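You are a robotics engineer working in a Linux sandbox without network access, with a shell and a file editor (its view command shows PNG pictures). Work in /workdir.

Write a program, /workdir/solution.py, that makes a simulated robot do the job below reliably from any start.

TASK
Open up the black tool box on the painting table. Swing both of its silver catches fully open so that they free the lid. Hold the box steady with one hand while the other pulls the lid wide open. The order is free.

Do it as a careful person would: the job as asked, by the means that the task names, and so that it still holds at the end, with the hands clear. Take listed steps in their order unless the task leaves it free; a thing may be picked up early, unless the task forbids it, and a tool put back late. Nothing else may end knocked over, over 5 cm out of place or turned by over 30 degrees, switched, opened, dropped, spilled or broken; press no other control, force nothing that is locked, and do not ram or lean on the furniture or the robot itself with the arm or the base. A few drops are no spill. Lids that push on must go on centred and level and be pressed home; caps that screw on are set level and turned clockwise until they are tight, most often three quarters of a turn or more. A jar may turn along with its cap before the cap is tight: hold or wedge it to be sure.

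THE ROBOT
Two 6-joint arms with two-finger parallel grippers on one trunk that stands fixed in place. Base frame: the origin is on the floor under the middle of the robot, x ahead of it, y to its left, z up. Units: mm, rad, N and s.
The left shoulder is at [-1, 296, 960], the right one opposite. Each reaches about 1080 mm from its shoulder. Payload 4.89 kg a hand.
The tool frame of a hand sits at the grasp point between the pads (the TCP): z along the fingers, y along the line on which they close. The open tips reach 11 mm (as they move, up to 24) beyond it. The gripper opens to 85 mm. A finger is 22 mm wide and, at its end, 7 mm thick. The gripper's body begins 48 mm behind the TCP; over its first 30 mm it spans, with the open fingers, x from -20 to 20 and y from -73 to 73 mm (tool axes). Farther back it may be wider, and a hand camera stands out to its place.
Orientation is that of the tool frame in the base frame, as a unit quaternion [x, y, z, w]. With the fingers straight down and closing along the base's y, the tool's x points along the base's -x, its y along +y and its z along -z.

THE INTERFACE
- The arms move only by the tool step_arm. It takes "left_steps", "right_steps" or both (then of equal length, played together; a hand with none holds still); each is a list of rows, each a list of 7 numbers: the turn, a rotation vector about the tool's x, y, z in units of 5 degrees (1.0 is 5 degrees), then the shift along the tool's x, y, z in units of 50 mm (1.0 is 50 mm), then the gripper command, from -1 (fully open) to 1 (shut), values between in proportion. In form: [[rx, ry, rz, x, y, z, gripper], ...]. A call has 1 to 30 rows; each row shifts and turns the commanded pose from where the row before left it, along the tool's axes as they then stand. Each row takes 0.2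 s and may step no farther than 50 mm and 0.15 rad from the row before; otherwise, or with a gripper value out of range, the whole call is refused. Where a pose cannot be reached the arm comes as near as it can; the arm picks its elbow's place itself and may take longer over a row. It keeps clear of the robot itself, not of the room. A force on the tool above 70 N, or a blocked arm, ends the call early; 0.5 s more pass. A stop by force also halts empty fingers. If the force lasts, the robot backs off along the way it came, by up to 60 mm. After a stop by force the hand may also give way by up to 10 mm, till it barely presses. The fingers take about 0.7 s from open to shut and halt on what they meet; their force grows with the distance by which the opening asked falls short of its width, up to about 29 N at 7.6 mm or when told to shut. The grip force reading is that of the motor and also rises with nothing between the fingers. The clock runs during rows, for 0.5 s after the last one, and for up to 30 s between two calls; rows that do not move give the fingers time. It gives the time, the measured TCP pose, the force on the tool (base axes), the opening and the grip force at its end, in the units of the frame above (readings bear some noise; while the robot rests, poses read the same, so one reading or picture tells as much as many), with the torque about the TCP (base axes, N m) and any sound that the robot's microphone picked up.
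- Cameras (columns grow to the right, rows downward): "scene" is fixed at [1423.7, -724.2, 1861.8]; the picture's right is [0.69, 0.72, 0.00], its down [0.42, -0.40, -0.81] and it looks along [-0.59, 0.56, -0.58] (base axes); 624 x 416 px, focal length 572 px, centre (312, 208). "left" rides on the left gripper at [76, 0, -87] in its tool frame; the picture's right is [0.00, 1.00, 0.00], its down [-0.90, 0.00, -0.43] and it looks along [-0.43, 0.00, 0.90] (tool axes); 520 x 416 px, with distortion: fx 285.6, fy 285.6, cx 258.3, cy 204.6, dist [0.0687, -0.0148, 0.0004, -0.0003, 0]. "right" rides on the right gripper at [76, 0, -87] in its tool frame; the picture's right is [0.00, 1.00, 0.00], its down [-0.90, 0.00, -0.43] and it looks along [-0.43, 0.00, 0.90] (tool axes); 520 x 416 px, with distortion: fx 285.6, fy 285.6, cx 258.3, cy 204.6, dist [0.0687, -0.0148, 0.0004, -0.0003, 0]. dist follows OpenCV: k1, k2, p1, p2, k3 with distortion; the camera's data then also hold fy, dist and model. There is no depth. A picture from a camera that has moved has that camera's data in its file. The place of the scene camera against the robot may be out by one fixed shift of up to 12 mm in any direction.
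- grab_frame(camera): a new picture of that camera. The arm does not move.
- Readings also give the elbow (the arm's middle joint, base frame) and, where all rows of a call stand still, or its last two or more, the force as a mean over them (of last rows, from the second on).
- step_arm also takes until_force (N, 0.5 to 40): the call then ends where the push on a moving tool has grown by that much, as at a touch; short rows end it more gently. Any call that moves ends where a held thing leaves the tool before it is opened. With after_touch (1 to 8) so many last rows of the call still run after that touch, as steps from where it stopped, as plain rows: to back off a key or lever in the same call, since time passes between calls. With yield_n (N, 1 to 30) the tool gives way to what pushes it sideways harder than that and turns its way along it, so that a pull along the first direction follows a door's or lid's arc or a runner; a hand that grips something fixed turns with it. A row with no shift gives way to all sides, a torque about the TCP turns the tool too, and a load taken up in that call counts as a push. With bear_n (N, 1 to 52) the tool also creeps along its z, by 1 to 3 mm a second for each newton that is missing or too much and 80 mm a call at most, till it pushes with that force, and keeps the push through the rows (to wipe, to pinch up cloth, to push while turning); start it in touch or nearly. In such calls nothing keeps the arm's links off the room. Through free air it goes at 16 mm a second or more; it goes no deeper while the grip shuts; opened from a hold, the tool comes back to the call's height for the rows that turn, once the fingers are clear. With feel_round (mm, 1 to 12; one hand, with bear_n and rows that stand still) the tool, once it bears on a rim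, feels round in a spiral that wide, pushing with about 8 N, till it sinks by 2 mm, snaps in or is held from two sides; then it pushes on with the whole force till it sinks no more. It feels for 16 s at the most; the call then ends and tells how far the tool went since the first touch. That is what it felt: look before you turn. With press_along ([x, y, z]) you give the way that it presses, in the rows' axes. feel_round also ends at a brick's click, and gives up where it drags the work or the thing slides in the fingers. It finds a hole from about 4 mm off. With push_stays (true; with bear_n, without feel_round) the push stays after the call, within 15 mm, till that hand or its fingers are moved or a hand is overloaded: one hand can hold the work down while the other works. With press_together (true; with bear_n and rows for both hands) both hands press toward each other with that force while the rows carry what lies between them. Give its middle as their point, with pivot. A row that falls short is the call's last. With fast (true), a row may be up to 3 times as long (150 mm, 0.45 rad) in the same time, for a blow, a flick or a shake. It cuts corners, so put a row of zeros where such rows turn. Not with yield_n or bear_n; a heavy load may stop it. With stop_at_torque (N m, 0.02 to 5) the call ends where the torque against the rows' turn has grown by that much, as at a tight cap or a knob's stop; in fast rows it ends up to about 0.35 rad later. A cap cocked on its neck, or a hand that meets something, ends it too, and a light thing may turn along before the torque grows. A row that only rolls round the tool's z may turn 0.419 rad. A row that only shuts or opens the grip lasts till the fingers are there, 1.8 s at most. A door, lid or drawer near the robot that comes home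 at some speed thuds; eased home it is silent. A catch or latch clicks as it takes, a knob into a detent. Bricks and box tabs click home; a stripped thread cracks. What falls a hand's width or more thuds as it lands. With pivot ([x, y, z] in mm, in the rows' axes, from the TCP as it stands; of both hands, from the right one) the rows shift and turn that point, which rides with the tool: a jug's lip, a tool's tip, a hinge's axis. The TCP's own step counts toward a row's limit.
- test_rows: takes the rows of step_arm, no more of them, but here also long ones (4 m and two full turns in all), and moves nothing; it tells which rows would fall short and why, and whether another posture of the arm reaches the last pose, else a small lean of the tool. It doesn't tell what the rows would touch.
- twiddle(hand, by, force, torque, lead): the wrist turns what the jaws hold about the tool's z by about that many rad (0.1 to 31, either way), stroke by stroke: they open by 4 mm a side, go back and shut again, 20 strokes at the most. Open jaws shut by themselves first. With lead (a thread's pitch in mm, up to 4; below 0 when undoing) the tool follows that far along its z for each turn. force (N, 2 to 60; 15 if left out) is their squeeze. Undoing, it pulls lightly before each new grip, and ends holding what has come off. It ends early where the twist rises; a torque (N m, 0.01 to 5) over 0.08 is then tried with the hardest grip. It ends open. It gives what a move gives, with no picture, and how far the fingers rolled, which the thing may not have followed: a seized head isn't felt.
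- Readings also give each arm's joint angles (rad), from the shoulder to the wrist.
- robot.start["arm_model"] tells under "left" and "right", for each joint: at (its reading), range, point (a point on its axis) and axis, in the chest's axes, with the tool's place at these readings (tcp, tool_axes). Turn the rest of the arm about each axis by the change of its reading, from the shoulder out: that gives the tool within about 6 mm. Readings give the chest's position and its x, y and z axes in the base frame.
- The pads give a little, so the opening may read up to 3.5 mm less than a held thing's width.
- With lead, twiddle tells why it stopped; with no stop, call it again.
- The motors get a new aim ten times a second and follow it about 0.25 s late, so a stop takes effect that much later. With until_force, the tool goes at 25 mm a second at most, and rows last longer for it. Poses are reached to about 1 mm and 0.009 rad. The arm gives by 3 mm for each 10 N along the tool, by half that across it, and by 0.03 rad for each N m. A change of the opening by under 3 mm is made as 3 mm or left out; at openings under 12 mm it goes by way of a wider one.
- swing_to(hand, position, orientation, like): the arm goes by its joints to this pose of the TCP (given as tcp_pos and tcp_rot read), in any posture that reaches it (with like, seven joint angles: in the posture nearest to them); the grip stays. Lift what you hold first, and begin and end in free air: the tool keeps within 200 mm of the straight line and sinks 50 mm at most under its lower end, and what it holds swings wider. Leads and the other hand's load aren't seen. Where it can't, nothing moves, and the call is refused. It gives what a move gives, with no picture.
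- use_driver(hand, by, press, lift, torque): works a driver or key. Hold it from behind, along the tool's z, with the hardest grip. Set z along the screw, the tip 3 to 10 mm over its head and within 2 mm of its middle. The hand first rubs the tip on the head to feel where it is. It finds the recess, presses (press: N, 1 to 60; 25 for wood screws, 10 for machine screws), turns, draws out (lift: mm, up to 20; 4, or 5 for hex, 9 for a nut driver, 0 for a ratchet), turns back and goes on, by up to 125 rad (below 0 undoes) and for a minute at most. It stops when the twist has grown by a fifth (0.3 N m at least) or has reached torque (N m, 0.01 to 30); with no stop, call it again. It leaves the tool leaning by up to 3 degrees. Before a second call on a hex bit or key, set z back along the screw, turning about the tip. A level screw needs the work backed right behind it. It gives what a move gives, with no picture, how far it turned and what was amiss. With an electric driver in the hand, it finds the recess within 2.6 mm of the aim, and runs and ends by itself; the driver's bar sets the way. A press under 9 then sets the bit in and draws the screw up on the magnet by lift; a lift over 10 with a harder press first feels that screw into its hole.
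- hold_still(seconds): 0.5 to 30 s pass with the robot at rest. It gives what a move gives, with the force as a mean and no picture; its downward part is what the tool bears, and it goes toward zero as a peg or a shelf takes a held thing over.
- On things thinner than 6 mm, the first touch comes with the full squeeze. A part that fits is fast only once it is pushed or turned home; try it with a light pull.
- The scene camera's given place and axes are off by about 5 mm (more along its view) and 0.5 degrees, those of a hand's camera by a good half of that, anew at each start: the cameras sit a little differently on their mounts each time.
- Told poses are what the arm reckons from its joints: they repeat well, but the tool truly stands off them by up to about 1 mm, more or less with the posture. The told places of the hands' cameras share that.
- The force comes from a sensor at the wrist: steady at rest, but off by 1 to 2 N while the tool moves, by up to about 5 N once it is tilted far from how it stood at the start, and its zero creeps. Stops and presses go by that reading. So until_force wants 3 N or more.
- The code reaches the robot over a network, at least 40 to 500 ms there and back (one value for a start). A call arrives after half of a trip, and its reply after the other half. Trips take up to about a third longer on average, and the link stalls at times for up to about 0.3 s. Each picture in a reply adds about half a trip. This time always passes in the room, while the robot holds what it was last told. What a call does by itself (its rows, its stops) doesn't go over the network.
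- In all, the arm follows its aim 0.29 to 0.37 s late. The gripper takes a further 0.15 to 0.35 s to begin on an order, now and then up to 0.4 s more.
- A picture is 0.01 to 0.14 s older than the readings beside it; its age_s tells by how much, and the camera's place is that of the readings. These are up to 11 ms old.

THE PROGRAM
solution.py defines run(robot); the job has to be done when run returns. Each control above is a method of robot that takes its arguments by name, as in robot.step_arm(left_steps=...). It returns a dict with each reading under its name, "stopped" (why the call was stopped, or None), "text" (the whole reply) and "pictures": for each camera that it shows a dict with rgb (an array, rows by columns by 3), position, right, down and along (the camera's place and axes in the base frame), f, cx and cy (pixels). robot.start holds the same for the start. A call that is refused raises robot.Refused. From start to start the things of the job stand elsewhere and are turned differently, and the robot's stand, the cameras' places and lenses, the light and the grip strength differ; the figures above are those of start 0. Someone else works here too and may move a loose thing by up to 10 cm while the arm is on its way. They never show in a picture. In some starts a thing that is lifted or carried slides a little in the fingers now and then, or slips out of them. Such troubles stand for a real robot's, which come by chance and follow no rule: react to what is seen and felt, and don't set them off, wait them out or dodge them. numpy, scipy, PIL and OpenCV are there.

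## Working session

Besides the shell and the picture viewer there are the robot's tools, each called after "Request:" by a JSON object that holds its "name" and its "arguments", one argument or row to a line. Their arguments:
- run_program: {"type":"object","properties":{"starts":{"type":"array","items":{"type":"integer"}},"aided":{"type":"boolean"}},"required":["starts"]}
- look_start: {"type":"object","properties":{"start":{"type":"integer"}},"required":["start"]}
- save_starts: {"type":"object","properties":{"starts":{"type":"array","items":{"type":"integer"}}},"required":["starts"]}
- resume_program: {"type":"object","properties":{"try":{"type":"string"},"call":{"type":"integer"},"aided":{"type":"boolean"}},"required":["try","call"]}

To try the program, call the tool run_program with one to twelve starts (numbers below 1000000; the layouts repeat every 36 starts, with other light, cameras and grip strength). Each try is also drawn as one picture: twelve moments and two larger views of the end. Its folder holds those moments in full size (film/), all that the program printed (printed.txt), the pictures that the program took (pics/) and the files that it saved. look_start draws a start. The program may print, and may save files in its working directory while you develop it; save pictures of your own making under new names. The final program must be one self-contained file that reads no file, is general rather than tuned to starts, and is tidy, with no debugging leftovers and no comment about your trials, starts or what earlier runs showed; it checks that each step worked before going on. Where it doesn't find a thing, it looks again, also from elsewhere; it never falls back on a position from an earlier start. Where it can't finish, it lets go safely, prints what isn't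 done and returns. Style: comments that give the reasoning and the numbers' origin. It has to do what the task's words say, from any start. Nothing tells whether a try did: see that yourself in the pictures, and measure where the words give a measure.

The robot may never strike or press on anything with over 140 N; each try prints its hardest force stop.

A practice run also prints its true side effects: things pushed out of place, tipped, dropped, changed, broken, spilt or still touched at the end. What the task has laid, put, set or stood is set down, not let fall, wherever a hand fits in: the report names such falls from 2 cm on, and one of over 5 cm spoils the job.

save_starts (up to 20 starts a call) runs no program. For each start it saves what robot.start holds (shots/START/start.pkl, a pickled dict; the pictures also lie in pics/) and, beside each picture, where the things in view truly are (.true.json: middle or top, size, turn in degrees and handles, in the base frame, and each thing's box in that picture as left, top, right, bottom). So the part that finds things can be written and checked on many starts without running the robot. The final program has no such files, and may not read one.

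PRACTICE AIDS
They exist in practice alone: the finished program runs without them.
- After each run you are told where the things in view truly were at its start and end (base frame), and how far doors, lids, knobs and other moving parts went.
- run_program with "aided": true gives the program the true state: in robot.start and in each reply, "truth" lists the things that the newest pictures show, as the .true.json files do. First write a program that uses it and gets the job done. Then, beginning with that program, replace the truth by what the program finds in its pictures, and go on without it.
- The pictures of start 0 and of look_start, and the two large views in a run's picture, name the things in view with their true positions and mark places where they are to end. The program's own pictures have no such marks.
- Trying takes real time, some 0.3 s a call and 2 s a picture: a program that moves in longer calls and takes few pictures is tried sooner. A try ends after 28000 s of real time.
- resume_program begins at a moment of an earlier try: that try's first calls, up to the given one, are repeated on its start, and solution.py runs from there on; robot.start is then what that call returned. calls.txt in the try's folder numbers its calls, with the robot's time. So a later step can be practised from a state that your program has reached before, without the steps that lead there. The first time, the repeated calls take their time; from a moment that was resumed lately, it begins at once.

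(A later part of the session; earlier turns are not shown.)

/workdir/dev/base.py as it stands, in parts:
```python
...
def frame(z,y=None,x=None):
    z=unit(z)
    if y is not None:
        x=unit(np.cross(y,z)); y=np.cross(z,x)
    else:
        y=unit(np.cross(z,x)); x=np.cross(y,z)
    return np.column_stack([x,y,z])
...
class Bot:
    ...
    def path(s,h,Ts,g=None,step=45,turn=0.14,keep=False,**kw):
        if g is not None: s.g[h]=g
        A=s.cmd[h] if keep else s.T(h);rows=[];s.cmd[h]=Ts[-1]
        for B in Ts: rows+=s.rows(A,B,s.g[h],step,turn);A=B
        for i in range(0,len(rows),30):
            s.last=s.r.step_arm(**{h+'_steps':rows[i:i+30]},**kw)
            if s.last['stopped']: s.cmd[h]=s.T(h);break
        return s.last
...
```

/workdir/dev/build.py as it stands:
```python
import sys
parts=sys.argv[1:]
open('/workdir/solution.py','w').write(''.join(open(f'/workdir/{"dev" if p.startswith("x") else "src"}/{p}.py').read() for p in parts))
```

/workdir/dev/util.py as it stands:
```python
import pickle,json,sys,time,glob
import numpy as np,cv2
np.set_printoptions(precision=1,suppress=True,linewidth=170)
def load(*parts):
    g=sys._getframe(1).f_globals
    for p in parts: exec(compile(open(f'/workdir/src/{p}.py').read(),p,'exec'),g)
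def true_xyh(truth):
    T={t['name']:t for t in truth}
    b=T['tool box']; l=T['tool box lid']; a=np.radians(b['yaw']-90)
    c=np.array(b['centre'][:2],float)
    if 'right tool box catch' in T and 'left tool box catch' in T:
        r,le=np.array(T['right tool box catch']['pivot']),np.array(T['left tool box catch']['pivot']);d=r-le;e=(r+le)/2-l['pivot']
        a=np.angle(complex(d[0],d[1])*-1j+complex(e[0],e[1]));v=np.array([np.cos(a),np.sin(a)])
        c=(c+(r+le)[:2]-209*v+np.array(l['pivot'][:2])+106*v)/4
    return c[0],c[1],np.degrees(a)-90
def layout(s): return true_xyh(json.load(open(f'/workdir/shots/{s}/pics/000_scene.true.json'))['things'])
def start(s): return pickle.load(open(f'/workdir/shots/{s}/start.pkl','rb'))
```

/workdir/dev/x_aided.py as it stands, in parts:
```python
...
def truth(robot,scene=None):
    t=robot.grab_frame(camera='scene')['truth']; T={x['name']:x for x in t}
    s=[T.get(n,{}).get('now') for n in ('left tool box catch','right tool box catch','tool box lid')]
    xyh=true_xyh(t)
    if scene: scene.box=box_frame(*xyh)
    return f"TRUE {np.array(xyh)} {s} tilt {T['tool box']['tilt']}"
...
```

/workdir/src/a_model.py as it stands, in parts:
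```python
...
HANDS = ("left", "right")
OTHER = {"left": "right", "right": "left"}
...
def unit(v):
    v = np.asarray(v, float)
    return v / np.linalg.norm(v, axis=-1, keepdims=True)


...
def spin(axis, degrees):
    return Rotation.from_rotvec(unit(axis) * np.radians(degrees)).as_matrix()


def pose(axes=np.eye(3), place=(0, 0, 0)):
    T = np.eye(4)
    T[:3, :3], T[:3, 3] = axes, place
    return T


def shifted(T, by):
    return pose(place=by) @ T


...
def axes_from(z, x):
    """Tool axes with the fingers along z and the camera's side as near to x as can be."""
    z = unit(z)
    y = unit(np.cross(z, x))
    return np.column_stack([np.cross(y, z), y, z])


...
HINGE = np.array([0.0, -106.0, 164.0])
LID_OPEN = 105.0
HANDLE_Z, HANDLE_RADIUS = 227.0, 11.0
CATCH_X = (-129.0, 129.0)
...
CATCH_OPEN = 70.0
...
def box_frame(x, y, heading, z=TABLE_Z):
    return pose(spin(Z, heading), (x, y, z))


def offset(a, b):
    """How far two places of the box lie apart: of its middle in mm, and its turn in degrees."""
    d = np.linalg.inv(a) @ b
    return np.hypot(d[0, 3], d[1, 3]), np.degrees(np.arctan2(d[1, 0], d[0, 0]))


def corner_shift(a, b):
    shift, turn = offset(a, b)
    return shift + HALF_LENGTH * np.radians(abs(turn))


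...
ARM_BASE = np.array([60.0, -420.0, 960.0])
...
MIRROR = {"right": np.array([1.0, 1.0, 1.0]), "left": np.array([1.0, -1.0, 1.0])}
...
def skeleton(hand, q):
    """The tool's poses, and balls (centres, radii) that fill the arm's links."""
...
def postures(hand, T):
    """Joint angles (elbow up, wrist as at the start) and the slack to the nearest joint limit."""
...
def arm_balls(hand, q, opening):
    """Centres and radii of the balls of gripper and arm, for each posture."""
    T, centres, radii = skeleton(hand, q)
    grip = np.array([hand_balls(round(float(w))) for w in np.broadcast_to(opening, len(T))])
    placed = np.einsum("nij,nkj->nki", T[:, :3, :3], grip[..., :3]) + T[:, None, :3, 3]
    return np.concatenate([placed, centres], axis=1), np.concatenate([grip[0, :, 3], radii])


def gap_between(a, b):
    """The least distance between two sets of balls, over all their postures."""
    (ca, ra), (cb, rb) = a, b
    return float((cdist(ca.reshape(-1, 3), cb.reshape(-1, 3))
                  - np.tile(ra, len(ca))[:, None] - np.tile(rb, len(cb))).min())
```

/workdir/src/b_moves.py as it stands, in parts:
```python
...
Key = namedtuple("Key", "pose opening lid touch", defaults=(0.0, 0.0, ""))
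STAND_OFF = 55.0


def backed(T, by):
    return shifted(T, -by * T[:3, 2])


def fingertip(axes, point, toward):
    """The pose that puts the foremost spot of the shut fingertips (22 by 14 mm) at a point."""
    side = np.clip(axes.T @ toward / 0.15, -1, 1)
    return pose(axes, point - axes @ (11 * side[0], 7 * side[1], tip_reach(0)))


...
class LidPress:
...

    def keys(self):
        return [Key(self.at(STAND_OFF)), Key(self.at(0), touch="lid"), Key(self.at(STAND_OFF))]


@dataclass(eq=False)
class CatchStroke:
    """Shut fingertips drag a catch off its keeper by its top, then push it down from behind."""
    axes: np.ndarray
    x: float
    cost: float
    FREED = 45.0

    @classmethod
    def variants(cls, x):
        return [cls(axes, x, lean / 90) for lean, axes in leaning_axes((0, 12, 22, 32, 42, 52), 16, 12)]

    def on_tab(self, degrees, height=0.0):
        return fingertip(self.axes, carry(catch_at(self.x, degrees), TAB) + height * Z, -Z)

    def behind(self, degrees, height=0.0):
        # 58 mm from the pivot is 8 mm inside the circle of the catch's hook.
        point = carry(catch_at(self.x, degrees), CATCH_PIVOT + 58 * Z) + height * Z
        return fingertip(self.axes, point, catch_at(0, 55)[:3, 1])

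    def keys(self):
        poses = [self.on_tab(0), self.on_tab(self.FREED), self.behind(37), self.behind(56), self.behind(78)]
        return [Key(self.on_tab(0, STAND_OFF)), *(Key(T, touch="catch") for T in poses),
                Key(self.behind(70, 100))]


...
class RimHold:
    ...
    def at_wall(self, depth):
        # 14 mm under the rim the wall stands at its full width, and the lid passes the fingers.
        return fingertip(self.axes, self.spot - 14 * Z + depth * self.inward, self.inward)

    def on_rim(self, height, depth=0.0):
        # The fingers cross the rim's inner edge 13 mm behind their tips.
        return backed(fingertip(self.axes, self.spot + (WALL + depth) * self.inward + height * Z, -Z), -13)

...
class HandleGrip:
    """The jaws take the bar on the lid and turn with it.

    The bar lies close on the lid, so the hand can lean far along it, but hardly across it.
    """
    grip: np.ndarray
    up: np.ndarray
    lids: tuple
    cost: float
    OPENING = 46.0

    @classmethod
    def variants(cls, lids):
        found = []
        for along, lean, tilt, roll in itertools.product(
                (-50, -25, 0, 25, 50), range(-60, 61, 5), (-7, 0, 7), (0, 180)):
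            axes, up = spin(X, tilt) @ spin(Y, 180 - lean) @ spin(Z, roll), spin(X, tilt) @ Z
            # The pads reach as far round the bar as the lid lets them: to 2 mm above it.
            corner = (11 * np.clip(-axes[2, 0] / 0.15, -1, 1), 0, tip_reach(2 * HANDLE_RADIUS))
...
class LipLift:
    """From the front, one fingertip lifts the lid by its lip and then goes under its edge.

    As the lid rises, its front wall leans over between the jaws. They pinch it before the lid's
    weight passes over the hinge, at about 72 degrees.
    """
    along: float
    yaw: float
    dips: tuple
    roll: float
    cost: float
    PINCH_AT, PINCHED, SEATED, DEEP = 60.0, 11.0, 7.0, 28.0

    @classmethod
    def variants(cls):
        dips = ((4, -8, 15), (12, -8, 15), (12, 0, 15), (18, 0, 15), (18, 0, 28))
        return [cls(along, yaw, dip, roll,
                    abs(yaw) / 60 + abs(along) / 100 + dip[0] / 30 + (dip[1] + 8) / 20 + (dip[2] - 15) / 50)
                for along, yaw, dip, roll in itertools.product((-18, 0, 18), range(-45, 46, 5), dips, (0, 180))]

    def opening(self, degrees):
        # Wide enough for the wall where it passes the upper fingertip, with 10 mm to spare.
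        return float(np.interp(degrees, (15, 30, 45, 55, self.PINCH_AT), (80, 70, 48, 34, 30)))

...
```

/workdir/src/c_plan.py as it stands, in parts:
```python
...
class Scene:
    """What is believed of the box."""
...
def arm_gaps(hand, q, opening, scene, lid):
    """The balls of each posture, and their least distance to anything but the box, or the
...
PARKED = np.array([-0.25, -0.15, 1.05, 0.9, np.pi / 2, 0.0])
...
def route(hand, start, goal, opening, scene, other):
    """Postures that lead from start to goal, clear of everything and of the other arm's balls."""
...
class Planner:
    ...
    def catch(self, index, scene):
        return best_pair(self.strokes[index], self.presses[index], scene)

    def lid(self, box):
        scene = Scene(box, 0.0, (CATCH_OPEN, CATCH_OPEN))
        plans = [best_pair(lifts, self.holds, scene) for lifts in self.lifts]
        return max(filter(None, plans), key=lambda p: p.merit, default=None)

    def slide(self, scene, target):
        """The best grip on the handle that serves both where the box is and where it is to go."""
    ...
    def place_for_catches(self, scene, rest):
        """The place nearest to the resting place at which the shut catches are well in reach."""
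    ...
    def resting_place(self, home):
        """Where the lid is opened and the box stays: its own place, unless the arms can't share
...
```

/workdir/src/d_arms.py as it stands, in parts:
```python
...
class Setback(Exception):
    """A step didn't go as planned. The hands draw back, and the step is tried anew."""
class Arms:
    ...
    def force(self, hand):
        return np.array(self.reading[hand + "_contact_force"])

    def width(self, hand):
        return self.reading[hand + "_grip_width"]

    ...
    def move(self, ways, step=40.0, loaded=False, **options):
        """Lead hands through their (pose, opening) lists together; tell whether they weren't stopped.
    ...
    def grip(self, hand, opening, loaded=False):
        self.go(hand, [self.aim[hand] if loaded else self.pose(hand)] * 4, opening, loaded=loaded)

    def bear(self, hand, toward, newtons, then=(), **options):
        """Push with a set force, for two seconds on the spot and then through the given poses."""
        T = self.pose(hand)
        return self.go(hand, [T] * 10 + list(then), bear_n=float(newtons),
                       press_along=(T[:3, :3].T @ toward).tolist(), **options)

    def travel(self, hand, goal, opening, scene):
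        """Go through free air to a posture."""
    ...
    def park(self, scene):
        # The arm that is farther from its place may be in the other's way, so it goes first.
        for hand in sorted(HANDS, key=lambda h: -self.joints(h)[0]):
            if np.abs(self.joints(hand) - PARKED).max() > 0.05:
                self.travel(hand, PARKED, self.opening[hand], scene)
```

```bash
cd /workdir && cp -r src src_v1 && python3 - <<'E'
import re
p='src/b_moves.py'; s=open(p).read()
s=s.replace('''    FREED = 45.0
''','''    SNAPPED, FREED = 12.0, 45.0
''')
s=s.replace('''    def keys(self):
        first, last = self.lids[0], self.lids[-1]
        return [Key(self.at(first, STAND_OFF), self.OPENING, first),
                *(Key(self.at(a), self.OPENING if a in (first, last) else 22, a, "lid") for a in self.lids),
                Key(self.at(last, 36), self.OPENING, last)]
''','''    def legs(self, ajar):
        return [[Key(self.at(a), 0, a) for a in angles]
                for angles in (arc(0, ajar, 1.2), arc(ajar, 60, 2.5), LAST_SWING)]

    def way_out(self, degrees):
        return Key(self.at(degrees, STAND_OFF if degrees < TOPPLE else 36), self.OPENING, degrees)

    def keys(self):
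        first, last = self.lids[0], self.lids[-1]
        return [self.way_out(first),
                *(Key(self.at(a), self.OPENING if a in (first, last) else 22, a, "lid") for a in self.lids),
                self.way_out(last)]
''')
s=s.replace('''    OPENING = 46.0
''','''    OPENING, HELD = 46.0, (17.0, 27.0)
''')
s=s.replace('''    PINCH_AT, PINCHED, SEATED, DEEP = 60.0, 11.0, 7.0, 28.0
''','''    PINCH_AT, PINCHED, SEATED, DEEP, HELD = 60.0, 11.0, 7.0, 28.0, (2.5, 25.0)
''')
s=s.replace('''    def keys(self):
        wide = self.opening(0)
        lifted = [(a, self.opening(a)) for a in (12, 28, 44, self.PINCH_AT)]
        lifted += [(a, self.PINCHED) for a in (self.PINCH_AT, 75, 90, LID_OPEN)]
        return [Key(self.at(0, -STAND_OFF, wide, 6), wide), Key(self.at(0, 6, wide, 6), wide, 0, "body lid"),
                *(Key(self.at(a, self.DEEP, w), w, a, "body lid") for a, w in lifted),
                Key(self.at(LID_OPEN, -STAND_OFF, 40, 14), 40, LID_OPEN)]
''','''    def under(self, degrees, depth, drop=0.0):
        wide = self.opening(degrees)
        return Key(self.at(degrees, depth, wide, drop), wide, degrees, "body lid")

    def legs(self, ajar):
        # The finger rubs on the lid as it goes deeper, so that waits till the body is held down.
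        return [[self.under(a, self.SEATED) for a in arc(0, ajar, 1.2)],
                [*(self.under(ajar, depth) for depth in arc(self.SEATED, self.DEEP, 5)),
                 *(self.under(a, self.DEEP) for a in arc(ajar, self.PINCH_AT, 2.5)),
                 *[Key(self.at(self.PINCH_AT, self.DEEP, self.PINCHED), 0, self.PINCH_AT)] * 5],
                [Key(self.at(a, self.DEEP, self.PINCHED), 0, a) for a in LAST_SWING]]

    def way_out(self, degrees):
        if degrees < TOPPLE:
            return self.under(degrees, -STAND_OFF, 6)._replace(touch="")
        return Key(self.at(degrees, -STAND_OFF, 40, 14), 40, degrees)

    def keys(self):
        return [self.way_out(0), self.under(0, 6, 6),
                *(self.under(a, self.DEEP) for a in (12, 28, 44, self.PINCH_AT)),
                *(Key(self.at(a, self.DEEP, self.PINCHED), self.PINCHED, a, "body lid")
                  for a in (self.PINCH_AT, 75, 90, LID_OPEN)),
                self.way_out(LID_OPEN)]
''')
s=s.replace('''STAND_OFF = 55.0

''','''STAND_OFF = 55.0


def arc(first, last, step):
    """Values from just after the first up to the last."""
    return np.linspace(first, last, int(abs(last - first) / step) + 2)[1:]


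# The lid is eased to just short of its stop, where its weight holds it.
LAST_SWING = (*arc(60, 98, 2.5), *arc(98, LID_OPEN - 1, 1))

''')
s=s.replace('''    weight passes over the hinge, at about 72 degrees.''','''    weight passes over the hinge.''')
open(p,'w').write(s)
p='src/a_model.py'; s=open(p).read()
s=s.replace('LID_OPEN = 105.0\n','LID_OPEN, TOPPLE = 105.0, 72.0\n')
open(p,'w').write(s)
E
cat > src/f_job.py <<'E'


# --------------------------------------------------------------------------------------
# The job.
# --------------------------------------------------------------------------------------
class Job:
    def __init__(self, robot):
        self.arms, self.planner = Arms(robot), Planner()
        self.eyes = Eyes(robot, self.arms)
        self.scene = self.eyes.scene
        # Where the box belongs; it may be slid away from there for a step, but has to come back.
        self.home = None
        # The bar twists in the soft pads by about this many degrees before the box follows a turn.
        self.backlash = 7.0
        # What takes the hands off the box again, last entry first.
        self.exits = []

    def go(self, hand, poses, **options):
        """Move through poses that are given in the box's frame."""
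        return self.arms.go(hand, [self.scene.box @ T for T in poses], **options)

    def approach(self, hand, target, what):
        """Go near the box, through what should be free air."""
        if not self.go(hand, [target], step=5, until_force=8.0):
            raise Setback(f"the {hand} hand met something on its way to {what}")

    def height_over(self, hand, target):
        return self.arms.pose(hand)[2, 3] - (self.scene.box @ target)[2, 3]

    def holds(self, hand, how):
        return how.HELD[0] < self.arms.width(hand) < how.HELD[1]

    def find_box(self):
        before = self.scene.box
        self.eyes.survey()
        # The hands shift the box by a centimetre or two at most, so more is someone else's doing.
        if self.home is None:
            self.home = self.scene.box
        elif corner_shift(before, self.scene.box) > 30:
            self.home = self.scene.box @ np.linalg.inv(before) @ self.home

    def take_up(self, *options):
        """Bring the hands to where they wait, and see that the box is still where it was."""
        for option in options:
            self.arms.travel(option.hand, option.q[0], option.how.keys()[0].opening, self.scene)
        self.eyes.check(HANDS)

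    def draw_back(self):
        while self.exits:
            self.exits.pop()()
        self.arms.park(self.scene)

    def take_handle(self, hand, how):
        self.approach(hand, how.at(0, 3), "the handle")
        self.go(hand, [how.at(0)], step=2, loaded=True)
        self.arms.grip(hand, 0, loaded=True)
        if not self.holds(hand, how):
            raise Setback("the jaws missed the handle")

    def let_go(self, hand, way_out):
        self.arms.grip(hand, way_out.opening)
        self.go(hand, [way_out.pose], step=10)

    def slide_box(self, target):
        """Slide the shut box over the table by its handle."""
        option = target is not None and self.planner.slide(self.scene, target)
        if not option:
            raise Setback("the box is out of reach")
        hand, how = option.hand, option.how
        self.take_up(option)
        self.exits.append(lambda: self.let_go(hand, how.way_out(0)))
        self.take_handle(hand, how)
        start = self.scene.box
        turn = offset(start, target)[1]
        more = np.sign(turn) * self.backlash * (abs(turn) > 3)
        boxes = [shifted(start, s * (target - start)[:3, 3]) @ pose(spin(Z, s * (turn + more))) for s in arc(0, 1, 0.1)]
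        arrived = self.arms.go(hand, [box @ how.at(0) for box in (*boxes, target)], step=8, loaded=True)
        self.eyes.expect(target if arrived else self.arms.pose(hand) @ np.linalg.inv(how.at(0)))
        self.draw_back()
        self.eyes.survey()
        if arrived and more:
            self.backlash = np.clip(self.backlash + np.sign(turn) * offset(self.scene.box, target)[1], 0, 14)

    def snap_catch(self, hand, stroke):
        """Drag the catch off its keeper and on, till there is room for the fingertips behind it."""
        def drag(first, last, newtons):
            start = self.arms.pose(hand)
            way = [self.scene.box[:3, :3] @ (stroke.on_tab(a) - stroke.on_tab(first))[:3, 3] for a in arc(first, last, 3)]
            self.arms.bear(hand, -Z, newtons, then=[shifted(start, by) for by in way], settle=2)

        # The catch snaps at 10 to 20 N, and the pads' friction is 0.57.
        for newtons in (26, 38, 50):
            self.approach(hand, stroke.on_tab(0, 7), "the catch")
            if self.go(hand, [stroke.on_tab(0, -7)], step=3, until_force=4.0):
                return
            self.arms.bear(hand, -Z, newtons)
            before = self.arms.force(hand)
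            self.note(hand, "tab", self.height_over(hand, stroke.on_tab(0)))
            drag(0, stroke.SNAPPED, newtons)
            self.note(hand, "snap", (self.arms.force(hand) - before) @ self.scene.box[:3, 1])
            # Pads that slip on a catch that still holds are held back by their friction.
            if (self.arms.force(hand) - before) @ self.scene.box[:3, 1] > -0.2 * newtons:
                drag(stroke.SNAPPED, stroke.FREED, 14)
                self.note(hand, "freed", self.height_over(hand, stroke.on_tab(stroke.FREED)))
                return
            self.arms.go(hand, [shifted(self.arms.pose(hand), 30 * Z)], step=12)
        raise Setback("the catch didn't come off its keeper")

    def open_catch(self, index):
        plan = self.planner.catch(index, self.scene)
        if plan is None:
            self.slide_box(self.planner.place_for_catches(self.scene, self.planner.resting_place(self.home)))
            plan = self.planner.catch(index, self.scene)
            if plan is None:
                raise Setback("the catch is out of reach")
        hand, stroke, other, press = plan.worker.hand, plan.worker.how, plan.holder.hand, plan.holder.how
        self.take_up(plan.holder, plan.worker)

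        self.exits.append(lambda: self.go(other, [press.at(STAND_OFF + 12)], step=15))
        self.approach(other, press.at(7), "the lid")
        self.arms.bear(other, -Z, 42, push_stays=True)
        self.note(other, "press", self.height_over(other, press.at(0)))
        if abs(self.height_over(other, press.at(0))) > 8:
            raise Setback("the holding hand didn't find the lid")
        self.eyes.check([hand])

        def rise():
            self.arms.go(hand, [shifted(self.arms.pose(hand), -self.height_over(hand, stroke.on_tab(0, 22)) * Z)], step=12)

        self.exits += [lambda: self.go(hand, [stroke.behind(45, 90)], step=15), rise]
        self.snap_catch(hand, stroke)
        rise()
        self.go(hand, [stroke.behind(37, 30)], step=12)
        self.approach(hand, stroke.behind(37), "the back of the catch")
        self.go(hand, [stroke.behind(a) for a in arc(37, 62, 3)])
        self.arms.bear(hand, -Z, 16)
        # On the back of a catch that lies on its stop, the tips stand at 75 degrees.
        height = self.height_over(hand, stroke.behind(75))
        self.note(hand, "stop", height)
        self.go(hand, [stroke.behind(50, 5)], step=8)
        self.exits.pop()
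        self.draw_back()
        if not -12 < height < 5:
            raise Setback("the catch's stop wasn't felt where it should be")
        self.scene.catches = tuple(CATCH_OPEN if i == index else a for i, a in enumerate(self.scene.catches))
        self.eyes.record("catch")

    def plan_lid(self):
        """A plan for the lid with the box where it stands, if that is near enough to its place."""
        shift, turn = offset(self.home, self.scene.box)
        return self.planner.lid(self.scene.box) if shift < 40 and abs(turn) < 24 else None

    def follow(self, hand, keys, also=None):
        """Lead the hand that has the lid through keys."""
        ways = {hand: [(self.scene.box @ k.pose, k.opening) for k in keys], **(also or {})}
        return self.arms.move(ways, loaded=True)

    def leave_lid(self, hand, lift, trail, carried):
        """Break off: lower the lid again if the hand still has it, and let go."""
        local = np.linalg.inv(self.scene.box) @ self.arms.pose(hand)
        at = int(np.argmin([np.linalg.norm((k.pose - local)[:3, 3]) for k in trail]))
        degrees = trail[at].lid
        if carried():
            self.arms.aim[hand] = self.arms.pose(hand)
            self.follow(hand, trail[at::-1])
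            degrees = 0
        elif degrees > TOPPLE:
            # The lid falls open, so the hand keeps ahead of it.
            self.go(hand, [k.pose for k in trail[at:]], opening=lift.way_out(LID_OPEN).opening)
            degrees = LID_OPEN
        self.let_go(hand, lift.way_out(degrees))
        self.scene.lid = self.eyes.lid_angle()

    def open_lid(self):
        plan = self.plan_lid()
        if plan is None:
            self.slide_box(self.planner.resting_place(self.home))
            plan = self.plan_lid()
            if plan is None:
                raise Setback("the box doesn't stand where its lid can be opened")
        hand, lift, other, hold = plan.worker.hand, plan.worker.how, plan.holder.hand, plan.holder.how
        self.describe(plan)
        self.take_up(plan.holder, plan.worker)
        legs = lift.legs(hold.ajar + 2)

        self.exits.append(lambda: self.let_go(hand, lift.way_out(0)))
        if isinstance(lift, LipLift):
            seated = lift.under(0, lift.SEATED, 6)
            self.approach(hand, lift.under(0, -6, 6).pose, "the lip")
            self.go(hand, [seated.pose], step=3)
        else:
            seated = Key(lift.at(0))
            self.take_handle(hand, lift)
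        free = self.arms.force(hand)[2]
        self.note(hand, "engaged")

        def carried():
            # On open jaws, the lid shows only by its weight, about 4 N at the lip.
            return self.arms.force(hand)[2] < free - 1.5 if self.arms.opening[hand] else self.holds(hand, lift)

        self.exits[-1] = lambda: self.leave_lid(hand, lift, [seated, *itertools.chain(*legs)], carried)
        self.exits.append(lambda: self.go(other, [hold.at_wall(-STAND_OFF)], step=10))
        # The box slides at about 3 N, so the brace leans on it by way, not by force.
        self.approach(other, hold.at_wall(-7), "the wall")
        self.go(other, [hold.at_wall(1.5)], step=2)
        self.note(other, "brace")
        brace = [(self.scene.box @ hold.at_wall(depth), 0) for depth in np.linspace(1.5, 4, len(legs[0]))]
        went = self.follow(hand, legs[0], {other: brace})
        self.note(hand, "ajar", self.arms.force(hand)[2] - free); self.note(other, "ajar")
        if not (went and carried()):
            raise Setback("the lid didn't rise")

        self.exits.append(lambda: self.go(other, [hold.on_rim(6), hold.on_rim(6, -30)], step=8))
        self.go(other, [hold.at_wall(-12), hold.on_rim(6, -30), hold.on_rim(6)], step=8, loaded=True)
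        self.arms.bear(other, -Z, 16, push_stays=True)
        self.note(other, "rim", self.height_over(other, hold.on_rim(0)))
        if not -6 < self.height_over(other, hold.on_rim(0)) < 12:
            raise Setback("the holding hand didn't find the rim")

        for leg in legs[1:]:
            went = self.follow(hand, leg)
            self.note(hand, "leg"); self.note(other, "104")
            if not (went and self.holds(hand, lift)):
                raise Setback("the lid stuck or slipped")
        self.scene.lid = LID_OPEN
        self.exits = [lambda: self.go(other, [hold.on_rim(18), hold.keys()[-1].pose], step=10),
                      lambda: self.let_go(hand, lift.way_out(LID_OPEN))]
        self.draw_back()
        self.eyes.record("lid")

    def persist(self, what, step, tries=5):
        for _ in range(tries):
            try:
                if self.eyes.lost:
                    self.find_box()
                step()
                return True
            except Setback as setback:
                print(f"{what}: {setback}")
                self.draw_back()
                self.eyes.lost = True
        return False


def run(robot):
    job = Job(robot)
    try:
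        job.arms.park(job.scene)
        if all(job.persist("catch", functools.partial(job.open_catch, index)) for index in (0, 1)):
            job.persist("lid", job.open_lid)
        print(truth(robot), 'home', np.array(offset(job.home, box_frame(*true_xyh(robot.grab_frame(camera='scene')['truth'])))))
    finally:
        job.eyes.save()
E
python3 - <<'E'
p='/workdir/src/d_arms.py'; s=open(p).read()
s=s.replace('''    def bear(self, hand, toward, newtons, then=(), **options):
        """Push with a set force, for two seconds on the spot and then through the given poses."""
        T = self.pose(hand)
        return self.go(hand, [T] * 10 + list(then), bear_n=float(newtons),
                       press_along=(T[:3, :3].T @ toward).tolist(), **options)
''','''    def bear(self, hand, toward, newtons, then=(), settle=10, **options):
        """Push with a set force, for some rows on the spot and then through the given poses."""
        T = self.pose(hand)
        return self.go(hand, [T] * settle + list(then), bear_n=float(newtons),
                       press_along=(T[:3, :3].T @ toward).tolist(), **options)
''')
open(p,'w').write(s)
E
cat > src/e_views.py <<'E'


# --------------------------------------------------------------------------------------
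# Seeing.
# --------------------------------------------------------------------------------------
# The hand camera in the tool's frame; its axes are the picture's right, down and along.
HAND_CAMERA = pose(np.column_stack([Y, unit((-0.9, 0, -0.43)), unit((-0.43, 0, 0.9))]), (76, 0, -87))


def viewpoints(hand, scene, turn=0):
    """Two postures from which a hand's camera sees the box, rolled half a turn against each other.

    The errors of the camera's mount then act in opposite ways, and so can be told from the box's place.
    """
    aim = scene.box[:3, 3] + 140 * Z
    toward = np.degrees(np.arctan2(*(ARM_BASE * MIRROR[hand] - aim)[1::-1]))
    poses, costs = [], []
    for side, rise, distance, roll in itertools.product(
            (-25, 0, 25), (40, 50, 60, 70), (480, 540), np.arange(0, 180, 30)):
        along = -spin(Z, toward + side) @ spin(Y, -rise) @ X
        for half in (0, 180):
            # The box is put 11 degrees above the picture's middle, clear of the fingers.
            axes = axes_from(along, np.cross(along, Z)) @ spin(Z, roll + half) @ spin(X, -11)
            poses.append(pose(axes, aim - distance * along) @ np.linalg.inv(HAND_CAMERA))
        costs.append((70 - rise) / 40 + distance / 200 + abs(side - turn) / 60)
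    q, slack = postures(hand, poses)
    centres, radii, gaps = arm_gaps(hand, q, 85, scene, scene.lid)
    parked = arm_balls(OTHER[hand], PARKED, 85)
    gaps = np.minimum(gaps, [gap_between((c[None], radii), parked) - 25 for c in centres])
    merit = np.where((slack > 0.1) & (gaps > 30), np.minimum(slack, 0.35) * 3, -np.inf).reshape(-1, 2).min(axis=1) - costs
    return q.reshape(-1, 2, 6)[np.argmax(merit)] if np.isfinite(merit.max()) else []
E
cat > dev/x_eyes.py <<'E'

import pickle
class Eyes:
    def __init__(self,robot,arms):
        self.robot,self.arms=robot,arms; self.scene=Scene(box_frame(*true_xyh(robot.start['truth']))); self.lost=True; self.log=[]
        for c,p in robot.start['pictures'].items(): self.keep('start',c,p,robot.start['truth'])
    def keep(self,tag,c,p,t):
        p=dict(p); p['png']=cv2.imencode('.png',p.pop('rgb'))[1]
        T={x['name']:x for x in t}
        self.log.append(dict(tag=tag,camera=c,pic=p,xyh=true_xyh(t),state=[T.get(n,{}).get('now') for n in ('left tool box catch','right tool box catch','tool box lid')],
            reading={k:v for k,v in self.arms.reading.items() if k.startswith(('left_','right_'))}))
    def shoot(self,tag,cams):
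        t=None
        for c in ('scene',*cams):
            r=self.robot.grab_frame(camera=c); t=t or r['truth']; self.keep(tag,c,r['pictures'][c],t)
        self.scene.box=box_frame(*true_xyh(t))
    def record(self,tag): self.shoot(tag,HANDS)
    def check(self,cams):
        a=self.scene.box; self.shoot('check',cams)
        if corner_shift(a,self.scene.box)>10: print('moved',np.array(offset(a,self.scene.box))); self.scene.box=a; raise Setback("the box isn't where it was")
    def lid_angle(self):
        return LID_OPEN if {x['name']:x for x in self.robot.grab_frame(camera='scene')['truth']}['tool box lid']['now']>60 else 0.
    def survey(self):
        a=self.scene.box; self.shoot('parked',HANDS); self.lost=False
        if corner_shift(a,self.scene.box)>2: print('survey off by',np.array(offset(a,self.scene.box)))
        t=self.log[-1]
        for hand in HANDS:
            for q in viewpoints(hand,self.scene):
                self.arms.travel(hand,q,85,self.scene)
                r=self.robot.grab_frame(camera=hand); self.keep('survey',hand,r['pictures'][hand],self.robot.start['truth']); self.log[-1].update(xyh=t['xyh'],state=t['state'])
            self.arms.park(self.scene)
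    def expect(self,box): print('slide by',np.array(offset(self.scene.box,box))); self.scene.box=box
    def save(self): pickle.dump(self.log,open('log.pkl','wb'))
E
cat > dev/t.py <<'E'
import sys; sys.path.insert(0,'/workdir/dev')
from util import *
load('0_head','a_model','b_moves','c_plan','d_arms','e_views')
t=time.time();P=Planner();print(time.time()-t,[len(f.variants) for f in P.lifts])
for s in range(0,36,3):
    sc=Scene(box_frame(*layout(s)))
    for h in HANDS:
        q=viewpoints(h,sc)
        if not len(q): print(s,h,'none');continue
        T=skeleton(h,q)[0]@HAND_CAMERA
        print(s,h,np.array(layout(s)),T[0,:3,3],np.round(q,1).tolist(),len(route(h,q[0],q[1],85,sc,arm_balls(OTHER[h],PARKED,85))))
E
python3 dev/t.py
```

```text
3.2378742694854736 [648, 498]
0 left [851.  -37.  -93.3] [ 643.2   83.  1435.7] [[0.1, 0.4, 0.8, 1.6, 1.1, 1.2], [0.5, 0.4, 0.8, 1.7, 1.8, -1.6]] 71
0 right [851.  -37.  -93.3] [ 635.  -141.6 1435.7] [[0.4, 0.3, 1.0, 1.8, 1.8, -1.6], [0.0, 0.3, 0.9, 1.6, 1.1, 1.2]] 71
3 left [ 856.   189.9 -241.9] [ 625.4  256.5 1435.7] [[-0.2, -0.0, 1.4, 1.8, 1.1, 1.7], [0.2, 0.3, 0.8, 1.5, 1.8, -1.1]] 71
3 right [ 856.   189.9 -241.9] [ 611.1    2.2 1387.7] [[0.6, 0.2, 1.3, 2.4, 1.7, -2.2], [0.3, 0.5, 0.7, 1.7, 1.2, 0.7]] 73
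6 left [ 758.4 -121.8  -80.3] [ 568.7   25.3 1435.7] [[0.2, 0.3, 0.9, 1.6, 1.1, 1.2], [0.6, 0.3, 1.0, 1.8, 1.8, -1.6]] 71
6 right [ 758.4 -121.8  -80.3] [ 607.4 -186.3 1471.1] [[0.4, 0.3, 0.8, 1.4, 1.8, -1.6], [-0.0, 0.3, 0.8, 1.2, 1.2, 1.1]] 70
9 left [ 853.9  263.7 -226.4] [ 692.8  295.5 1471.1] [[-0.2, 0.4, 0.5, 1.2, 1.2, 1.2], [0.2, 0.4, 0.6, 1.4, 1.8, -1.6]] 71
9 right [ 853.9  263.7 -226.4] [ 620.1   62.4 1387.7] [[0.7, 0.5, 0.9, 2.1, 1.8, -1.6], [0.3, 0.5, 0.9, 1.9, 1.1, 1.3]] 73
12 left [717.3 236.  -88.3] [ 559.2  280.2 1471.1] [[-0.3, -0.1, 1.2, 1.4, 1.1, 1.6], [0.2, 0.2, 0.8, 1.2, 1.8, -1.1]] 69
12 right [717.3 236.  -88.3] [ 547.4   66.4 1435.7] [[0.7, 0.4, 0.8, 1.7, 1.8, -1.6], [0.4, 0.4, 0.7, 1.5, 1.1, 1.2]] 72
15 left [787.8 -31.7   1.3] [ 583.9   94.8 1435.7] [[0.1, 0.1, 1.3, 1.9, 1.1, 1.7], [0.5, 0.4, 0.7, 1.5, 1.8, -1.1]] 71
15 right [787.8 -31.7   1.3] [ 576.1 -144.7 1435.7] [[0.4, -0.0, 1.4, 2.0, 1.7, -2.2], [0.1, 0.3, 0.8, 1.4, 1.2, 0.6]] 72
18 left [ 777.  -112.9 -139.5] [ 584.4   30.3 1435.7] [[0.2, 0.3, 0.9, 1.6, 1.1, 1.2], [0.6, 0.3, 0.9, 1.8, 1.8, -1.6]] 71
18 right [ 777.  -112.9 -139.5] [ 626.1 -177.5 1471.1] [[0.4, 0.3, 0.7, 1.4, 1.8, -1.6], [-0.0, 0.3, 0.7, 1.2, 1.2, 1.1]] 70
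21 left [ 767.8  102.7 -233.9] [ 618.   169.8 1471.1] [[-0.0, 0.3, 0.7, 1.2, 1.2, 1.1], [0.4, 0.3, 0.7, 1.4, 1.8, -1.6]] 70
21 right [ 767.8  102.7 -233.9] [ 574.7  -39.9 1435.7] [[0.6, 0.3, 1.0, 1.8, 1.8, -1.6], [0.2, 0.3, 0.9, 1.6, 1.1, 1.2]] 71
24 left [ 847.7  -42.3 -222.8] [ 640.7   79.1 1435.7] [[0.1, 0.4, 0.8, 1.6, 1.1, 1.2], [0.5, 0.4, 0.8, 1.7, 1.8, -1.6]] 71
24 right [ 847.7  -42.3 -222.8] [ 631.3 -146.1 1435.7] [[0.4, 0.1, 1.3, 2.0, 1.7, -2.2], [0.1, 0.4, 0.6, 1.3, 1.2, 0.7]] 72
27 left [ 843.    96.7 -175.6] [ 621.2  188.3 1435.7] [[-0.1, 0.0, 1.3, 1.9, 1.1, 1.7], [0.3, 0.3, 0.8, 1.5, 1.8, -1.1]] 71
27 right [ 843.    96.7 -175.6] [ 642.7  -35.5 1435.7] [[0.5, 0.4, 0.7, 1.7, 1.8, -1.6], [0.2, 0.4, 0.7, 1.5, 1.1, 1.2]] 72
30 left [ 792.3  -82.3 -155.4] [ 594.4   53.4 1435.7] [[0.2, 0.3, 0.9, 1.6, 1.1, 1.2], [0.6, 0.3, 0.9, 1.8, 1.8, -1.6]] 71
30 right [ 792.3  -82.3 -155.4] [ 643.2 -151.1 1471.1] [[0.4, 0.4, 0.6, 1.4, 1.8, -1.6], [0.0, 0.4, 0.5, 1.2, 1.2, 1.2]] 71
33 left [ 805.5 -326.1   82.6] [ 587.4 -107.8 1387.7] [[0.4, 0.5, 0.9, 1.9, 1.1, 1.3], [0.8, 0.5, 0.9, 2.0, 1.8, -1.6]] 73
33 right [ 805.5 -326.1   82.6] [ 642.7 -346.6 1471.1] [[0.1, 0.2, 0.8, 1.4, 1.8, -1.6], [-0.3, 0.2, 0.8, 1.2, 1.2, 1.1]] 70
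```

```bash
cd /workdir && cat > dev/x_dbg.py <<'E'

def _note(self,h,tag,val=None):
    Bi=np.linalg.inv(self.scene.box);L=self.arms.reading
    x=''
    if VERBOSE and tag in ('engaged','brace','ajar','rim','leg'):
        t=self.arms.robot.grab_frame(camera='scene')['truth']; x=' '+str((Bi@box_frame(*true_xyh(t)))[:2,3])+str({x['name']:x for x in t}['tool box lid']['now'])
    NOTES.append(f"{h[0]} {tag}{'' if val is None else ' %.1f'%val} F{np.round(Bi[:3,:3]@self.arms.force(h)).astype(int)} w{L[h+'_grip_width']:.0f}{x}".replace('  ',' ').replace('[ ','['))
    if tag in('stop','104','rim'): print('; '.join(NOTES)); NOTES.clear()
NOTES=[];VERBOSE=True
def _describe(self,p):
    s=p.worker.how;r=p.holder.how
    print(f'lid {p.merit:.1f}',p.worker.hand,(s.yaw,s.dips,s.roll) if isinstance(s,LipLift) else s.grip[:3,2],'holder',r.spot[:2],r.axes[:,2],r.axes[:,0],round(r.ajar))
Job.note=_note;Job.describe=_describe
_move=Arms.move
def move(self,*a,**k):
    r=_move(self,*a,**k)
    x=[l[:110] for l in self.reading['text'].split('\n') if not l.startswith(('left_','right_','chest','time')) and 'joints allow' not in l and 'click' not in l and not ('as was asked' in l and k.get('until_force')==4)]
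    if x: print('  !',self.reading['time_s'],x)
    return r
Arms.move=move
E
echo 'python3 /workdir/dev/build.py 0_head a_model b_moves c_plan d_arms e_views x_aided x_eyes f_job x_dbg' > dev/aided.sh; sh dev/aided.sh; python3 -c "import solution"
```

```text
(no output)
```

Request:
{"name": "run_program", "arguments": {
  "starts": [0,7,13],
  "aided": true
}}

```text
start 0: the program ran to its end; ended at 406 s after 164 calls; force stops 0; side effects: none; picture: runs/019_start0/film.png
truly, at the start (base frame, mm): left tool box catch middle [956.0, -172.0, 1046.0], turned to 0.0 degrees (shut 0.0, open 70.0); right tool box catch middle [971.0, 85.0, 1046.0], turned to 0.0 degrees (shut 0.0, open 70.0); tool box middle [851.0, -37.0, 961.0], turned 87.0 degrees; tool box lid middle [854.0, -37.0, 1086.0], turned to -0.0 degrees (shut 0.0, open 105.0)
truly, at the end (base frame, mm): left tool box catch middle [987.0, -173.0, 1014.0], turned to 70.0 degrees (shut 0.0, open 70.0); right tool box catch middle [1002.0, 84.0, 1014.0], turned to 70.0 degrees (shut 0.0, open 70.0); tool box middle [851.0, -36.0, 962.0], turned 87.0 degrees; tool box lid middle [676.0, -26.0, 1139.0], turned to 105.0 degrees (shut 0.0, open 105.0)
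truly, parts that move: left tool box catch turns from 0 (shut) to 70 (open) degrees: 0 at the start, 0 to 70 on the way, 70 at the end; right tool box catch turns from 0 (shut) to 70 (open) degrees: 0 at the start, 0 to 70 on the way, 70 at the end; tool box lid turns from 0 (shut) to 105 (open) degrees: -0 at the start, -0 to 105 on the way, 105 at the end
slide by [140.  -0.]
survey off by [ 1.1 -0.3]
r press -0.1 F[1 1 43] w0; l tab -4.5 F[0 3 25] w0; l snap 9.0 F[2 12 22] w0; l freed -6.2 F[1 12 6] w0; l stop -3.0 F[-1 2 16] w0
l press -1.7 F[-2 -3 41] w0; r tab -0.9 F[2 -1 26] w0; r snap 9.7 F[-1 8 22] w0; r freed 0.0 F[-1 8 7] w0; r stop -2.3 F[1 -3 16] w0
slide by [140.7   0.3]
lid 3.7 left [ 0.9  0.  -0.5] holder [230.  72.] [-0.7  0.6 -0.3] [0.7 0.7 0. ] 19
l engaged F[-1 0 -1] w22 [-0.  0.7]0.0; r brace F[3 -3 -1] w0 [-0.1 1. ]0.0; l ajar -5.2 F[0 3 -6] w22 [-0.5 0.5]20.0; r ajar F[6 -3 0] w0 [-0.5 0.5]20.0; r rim 5.7 F[3 1 16] w0 [-0.7 0.2]20.0
l leg F[-2 4 -4] w22 [-0.7 0.2]59.7; r 104 F[3 0 15] w0
l leg F[3 0 1] w22 [-0.7 0.2]104.0; r 104 F[2 1 15] w0
TRUE [851.  -36.2 -93.4] [70.0, 70.0, 105.0] tilt 0 home [ 0.8 -0.1]

start 7: the program ran to its end; ended at 256 s after 105 calls; force stops 0; side effects: none; picture: runs/019_start7/film.png
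truly, at the start (base frame, mm): left tool box catch middle [859.0, 163.0, 1046.0], turned to 0.0 degrees (shut 0.0, open 70.0); right tool box catch middle [718.0, -53.0, 1046.0], turned to 0.0 degrees (shut 0.0, open 70.0); tool box middle [883.0, -6.0, 961.0], turned -123.0 degrees; tool box lid middle [880.0, -4.0, 1086.0], turned to -0.0 degrees (shut 0.0, open 105.0)
truly, at the end (base frame, mm): left tool box catch middle [838.0, 174.0, 1014.0], turned to 70.0 degrees (shut 0.0, open 70.0); right tool box catch middle [703.0, -46.0, 1014.0], turned to 70.0 degrees (shut 0.0, open 70.0); tool box middle [892.0, -11.0, 962.0], turned -122.0 degrees; tool box lid middle [1041.0, -103.0, 1139.0], turned to 105.0 degrees (shut 0.0, open 105.0)
truly, parts that move: left tool box catch turns from 0 (shut) to 70 (open) degrees: 0 at the start, 0 to 70 on the way, 70 at the end; right tool box catch turns from 0 (shut) to 70 (open) degrees: 0 at the start, 0 to 70 on the way, 70 at the end; tool box lid turns from 0 (shut) to 105 (open) degrees: -0 at the start, -0 to 105 on the way, 105 at the end
r press -0.6 F[1 0 42] w0; l tab -3.0 F[0 2 25] w0; l snap 6.6 F[0 9 23] w0; l freed 0.4 F[-1 8 8] w0; l stop -4.3 F[-2 1 16] w0
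r press -0.5 F[3 -4 42] w0; l tab -2.2 F[-1 4 26] w0; l snap 6.6 F[0 11 24] w0; l freed -0.5 F[-2 13 10] w0; l stop -5.8 F[0 1 17] w0
lid 5.2 right (25, (18, 0, 15), 0) holder [195. 100.] [-0.2 -0.9 -0.4] [-0.1 -0.4  0.9] 12
r engaged F[-2 4 0] w80 [0. 0.]-0.0; l brace F[0 5 0] w0 [-0.2 -1.8]-0.0; r ajar -2.7 F[-1 3 -3] w80 [-0.2 -3.5]13.1; l ajar F[0 6 -1] w0 [-0.2 -3.5]13.1; l rim 1.1 F[1 0 16] w0 [-0.2 -3.5]13.1
r leg F[0 4 3] w14 [2.8 -14.6]58.2; l 104 F[-2 -2 16] w0
r leg F[6 -1 10] w10 [0.4 -10.3]102.9; l 104 F[-4 0 16] w0
TRUE [891.9 -11.2  58.4] [70.0, 70.0, 105.0] tilt 0 home [10.5  1.4]

start 13: the program ran to its end; ended at 581 s after 238 calls; force stops 0; side effects: none; picture: runs/019_start13/film.png
truly, at the start (base frame, mm): left tool box catch middle [983.0, -23.0, 1046.0], turned to 0.0 degrees (shut 0.0, open 70.0); right tool box catch middle [835.0, 188.0, 1046.0], turned to 0.0 degrees (shut 0.0, open 70.0); tool box middle [817.0, 18.0, 961.0], turned 125.0 degrees; tool box lid middle [820.0, 20.0, 1086.0], turned to -0.0 degrees (shut 0.0, open 105.0)
truly, at the end (base frame, mm): left tool box catch middle [953.0, 12.0, 1046.0], turned to 0.0 degrees (shut 0.0, open 70.0); right tool box catch middle [788.0, 212.0, 1014.0], turned to 70.0 degrees (shut 0.0, open 70.0); tool box middle [782.0, 19.0, 962.0], turned 136.0 degrees; tool box lid middle [785.0, 21.0, 1086.0], turned to -0.0 degrees (shut 0.0, open 105.0)
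truly, parts that move: left tool box catch turns from 0 (shut) to 70 (open) degrees: 0 at the start, 0 to 0 on the way, 0 at the end; right tool box catch turns from 0 (shut) to 70 (open) degrees: 0 at the start, 0 to 70 on the way, 70 at the end; tool box lid turns from 0 (shut) to 105 (open) degrees: -0 at the start, -0 to -0 on the way, -0 at the end
r press -0.5 F[1 2 41] w0; l tab -2.5 F[-1 0 25] w0; l snap 6.6 F[0 7 25] w0; l freed 4.9 F[2 12 10] w0; l stop -5.0 F[1 0 16] w0
slide by [35. 13.]
survey off by [ 0.8 -5.7]
catch: the catch is out of reach
slide by [0.8 5.7]
survey off by [ 2.1 -3.5]
catch: the catch is out of reach
slide by [2.1 3.5]
survey off by [ 2.  -3.3]
catch: the catch is out of reach
slide by [2.  3.3]
survey off by [ 2.3 -1.9]
catch: the catch is out of reach
slide by [2.3 1.9]
survey off by [ 0.9 -1.6]
catch: the catch is out of reach
TRUE [782.3  19.1 -43.6] [0.0, 70.0, -0.0] tilt 0 home [34.9 11.4]
```

```bash
cd /workdir && grep -n "" runs/019_start13/calls.txt | sed -n 45,75p | cut -c1-150; echo; tail -32 runs/019_start7/calls.txt | cut -c1-120
```

```text
45:45 108.8 s grab_frame
46:46 108.9 s grab_frame
47:47 115.3 s step_arm
48:48 115.4 s grab_frame
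49:49 115.5 s grab_frame
50:50 115.7 s grab_frame
51:51 118.7 s step_arm
52:52 119.8 s step_arm
53:53 121.9 s step_arm
54:54 125.2 s step_arm
55:55 127.2 s step_arm
56:56 129.1 s step_arm
57:57 133.3 s step_arm
58:58 133.4 s grab_frame
59:59 133.5 s grab_frame
60:60 133.7 s grab_frame
61:61 138.7 s step_arm
62:62 138.8 s grab_frame
63:63 145.6 s step_arm
64:64 147.3 s step_arm
65:65 147.3 s grab_frame
66:66 153.8 s step_arm
67:67 160.2 s step_arm
68:68 160.2 s grab_frame
69:69 167.0 s step_arm
70:70 168.9 s step_arm
71:71 169.1 s grab_frame
72:72 171.7 s step_arm
73:73 171.8 s grab_frame
74:74 171.9 s grab_frame
75:75 172.1 s grab_frame

74 192.3 s step_arm
75 194.4 s step_arm
76 194.7 s grab_frame
77 195.2 s grab_frame
78 195.6 s grab_frame
79 198.7 s step_arm
80 200.7 s step_arm
81 201.0 s grab_frame
82 204.1 s step_arm
83 206.1 s step_arm
84 206.4 s grab_frame
85 209.9 s step_arm
86 210.2 s grab_frame
87 210.6 s grab_frame
88 214.1 s step_arm
89 217.1 s step_arm
90 217.4 s grab_frame
91 224.3 s step_arm
92 224.6 s grab_frame
93 230.3 s step_arm
94 230.6 s grab_frame
95 234.0 s step_arm
96 236.6 s step_arm
97 239.5 s step_arm
98 245.5 s step_arm
99 252.5 s step_arm
100 253.8 s step_arm
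101 254.1 s grab_frame
102 254.6 s grab_frame
103 255.0 s grab_frame
104 255.5 s grab_frame
105 255.9 s grab_frame
```

```bash
cd /workdir && cat > dev/x_e1.py <<'E'

def run(robot):
    arms=Arms(robot); sc=Scene(None); print(truth(robot,sc)); B=sc.box
    hand=min(HANDS,key=lambda h:np.linalg.norm(arms.pose(h)[:3,3]-B[:3,3]))
    G=np.linalg.inv(B)@arms.pose(hand); print(hand,np.round(G,2).tolist())
    arms.opening[hand]=0; arms.aim[hand]=arms.pose(hand)
    for a in (4,8,12,16,20,16,12,8,4,0,-4,-8,-12):
        arms.go(hand,[B@pose(spin(Z,a))@G],loaded=True)
        s2=Scene(None);truth(robot,s2)
        print(a,np.array(offset(B,s2.box)),arms.width(hand),arms.force(hand),arms.reading[hand+'_wrist_torque'])
E
python3 dev/build.py 0_head a_model b_moves c_plan d_arms x_aided x_e1
```

```text
(no output)
```

Request:
{"name": "resume_program", "arguments": {
  "try": "runs/019_start13",
  "call": 53,
  "aided": true
}}

```text
start 13: the program ran to its end; ended at 136 s after 27 calls; force stops 0; side effects: toolbox lid is still touched; picture: runs/020_start13/film.png
truly, at the start (base frame, mm): left tool box catch middle [983.0, -23.0, 1046.0], turned to 0.0 degrees (shut 0.0, open 70.0); right tool box catch middle [835.0, 188.0, 1046.0], turned to 0.0 degrees (shut 0.0, open 70.0); tool box middle [817.0, 18.0, 961.0], turned 125.0 degrees; tool box lid middle [820.0, 20.0, 1086.0], turned to -0.0 degrees (shut 0.0, open 105.0)
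truly, at the end (base frame, mm): left tool box catch middle [982.0, -22.0, 1046.0], turned to 0.0 degrees (shut 0.0, open 70.0); right tool box catch middle [857.0, 205.0, 1014.0], turned to 70.0 degrees (shut 0.0, open 70.0); tool box middle [816.0, 17.0, 962.0], turned 126.0 degrees; tool box lid middle [818.0, 19.0, 1086.0], turned to 0.0 degrees (shut 0.0, open 105.0)
truly, parts that move: left tool box catch turns from 0 (shut) to 70 (open) degrees: 0 at the start, 0 to 0 on the way, 0 at the end; right tool box catch turns from 0 (shut) to 70 (open) degrees: 0 at the start, 0 to 70 on the way, 70 at the end; tool box lid turns from 0 (shut) to 105 (open) degrees: -0 at the start, -0 to -0 on the way, 0 at the end
TRUE [817.2  18.2 -54.9] [0.0, 70.0, -0.0] tilt 0
left [[-0.9, 0.0, 0.43, -0.11], [0.0, 1.0, -0.0, 0.35], [-0.43, -0.0, -0.9, 247.8], [0.0, 0.0, 0.0, 1.0]]
4 [ 0. -0.] 22.7 [ 2.3 -0.4 -0.9] [-0.03, 0.0, -0.84]
8 [0.2 0.1] 24.8 [ 0.3 -1.5 -0.5] [-0.16, 0.09, -0.91]
12 [0.9 0.5] 26.3 [ 0.  -1.8 -0.2] [-0.07, 0.06, -0.78]
16 [0.9 0.5] 28.4 [ 1.2  0.4 -0.9] [-0.09, 0.11, -1.11]
20 [1.5 1.4] 30.2 [ 0.8 -0.3 -1. ] [0.05, 0.13, -1.01]
16 [1.5 1.4] 28.4 [ 0.7  0.5 -1.2] [-0.07, 0.05, -0.49]
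12 [1.5 1.4] 26.3 [ 2.8  2.6 -1. ] [-0.06, 0.04, -0.46]
8 [1.3 1.4] 24.5 [ 1.4  2.7 -0.8] [0.04, 0.05, -0.4]
4 [1.  1.4] 22.7 [ 2.3  3.4 -1.1] [0.04, 0.06, -0.35]
0 [0.1 1.4] 22.0 [ 0.6  3.4 -0.9] [0.08, -0.01, 0.63]
-4 [0.1 1.4] 23.8 [ 2.4  1.7 -1.2] [-0.09, -0.02, 0.87]
-8 [1.3 1. ] 25.2 [ 1.8  0.3 -1.5] [0.08, 0.12, 0.92]
-12 [1.7 0.8] 27.4 [ 1.4  1.1 -1.3] [0.0, -0.07, 1.01]
```

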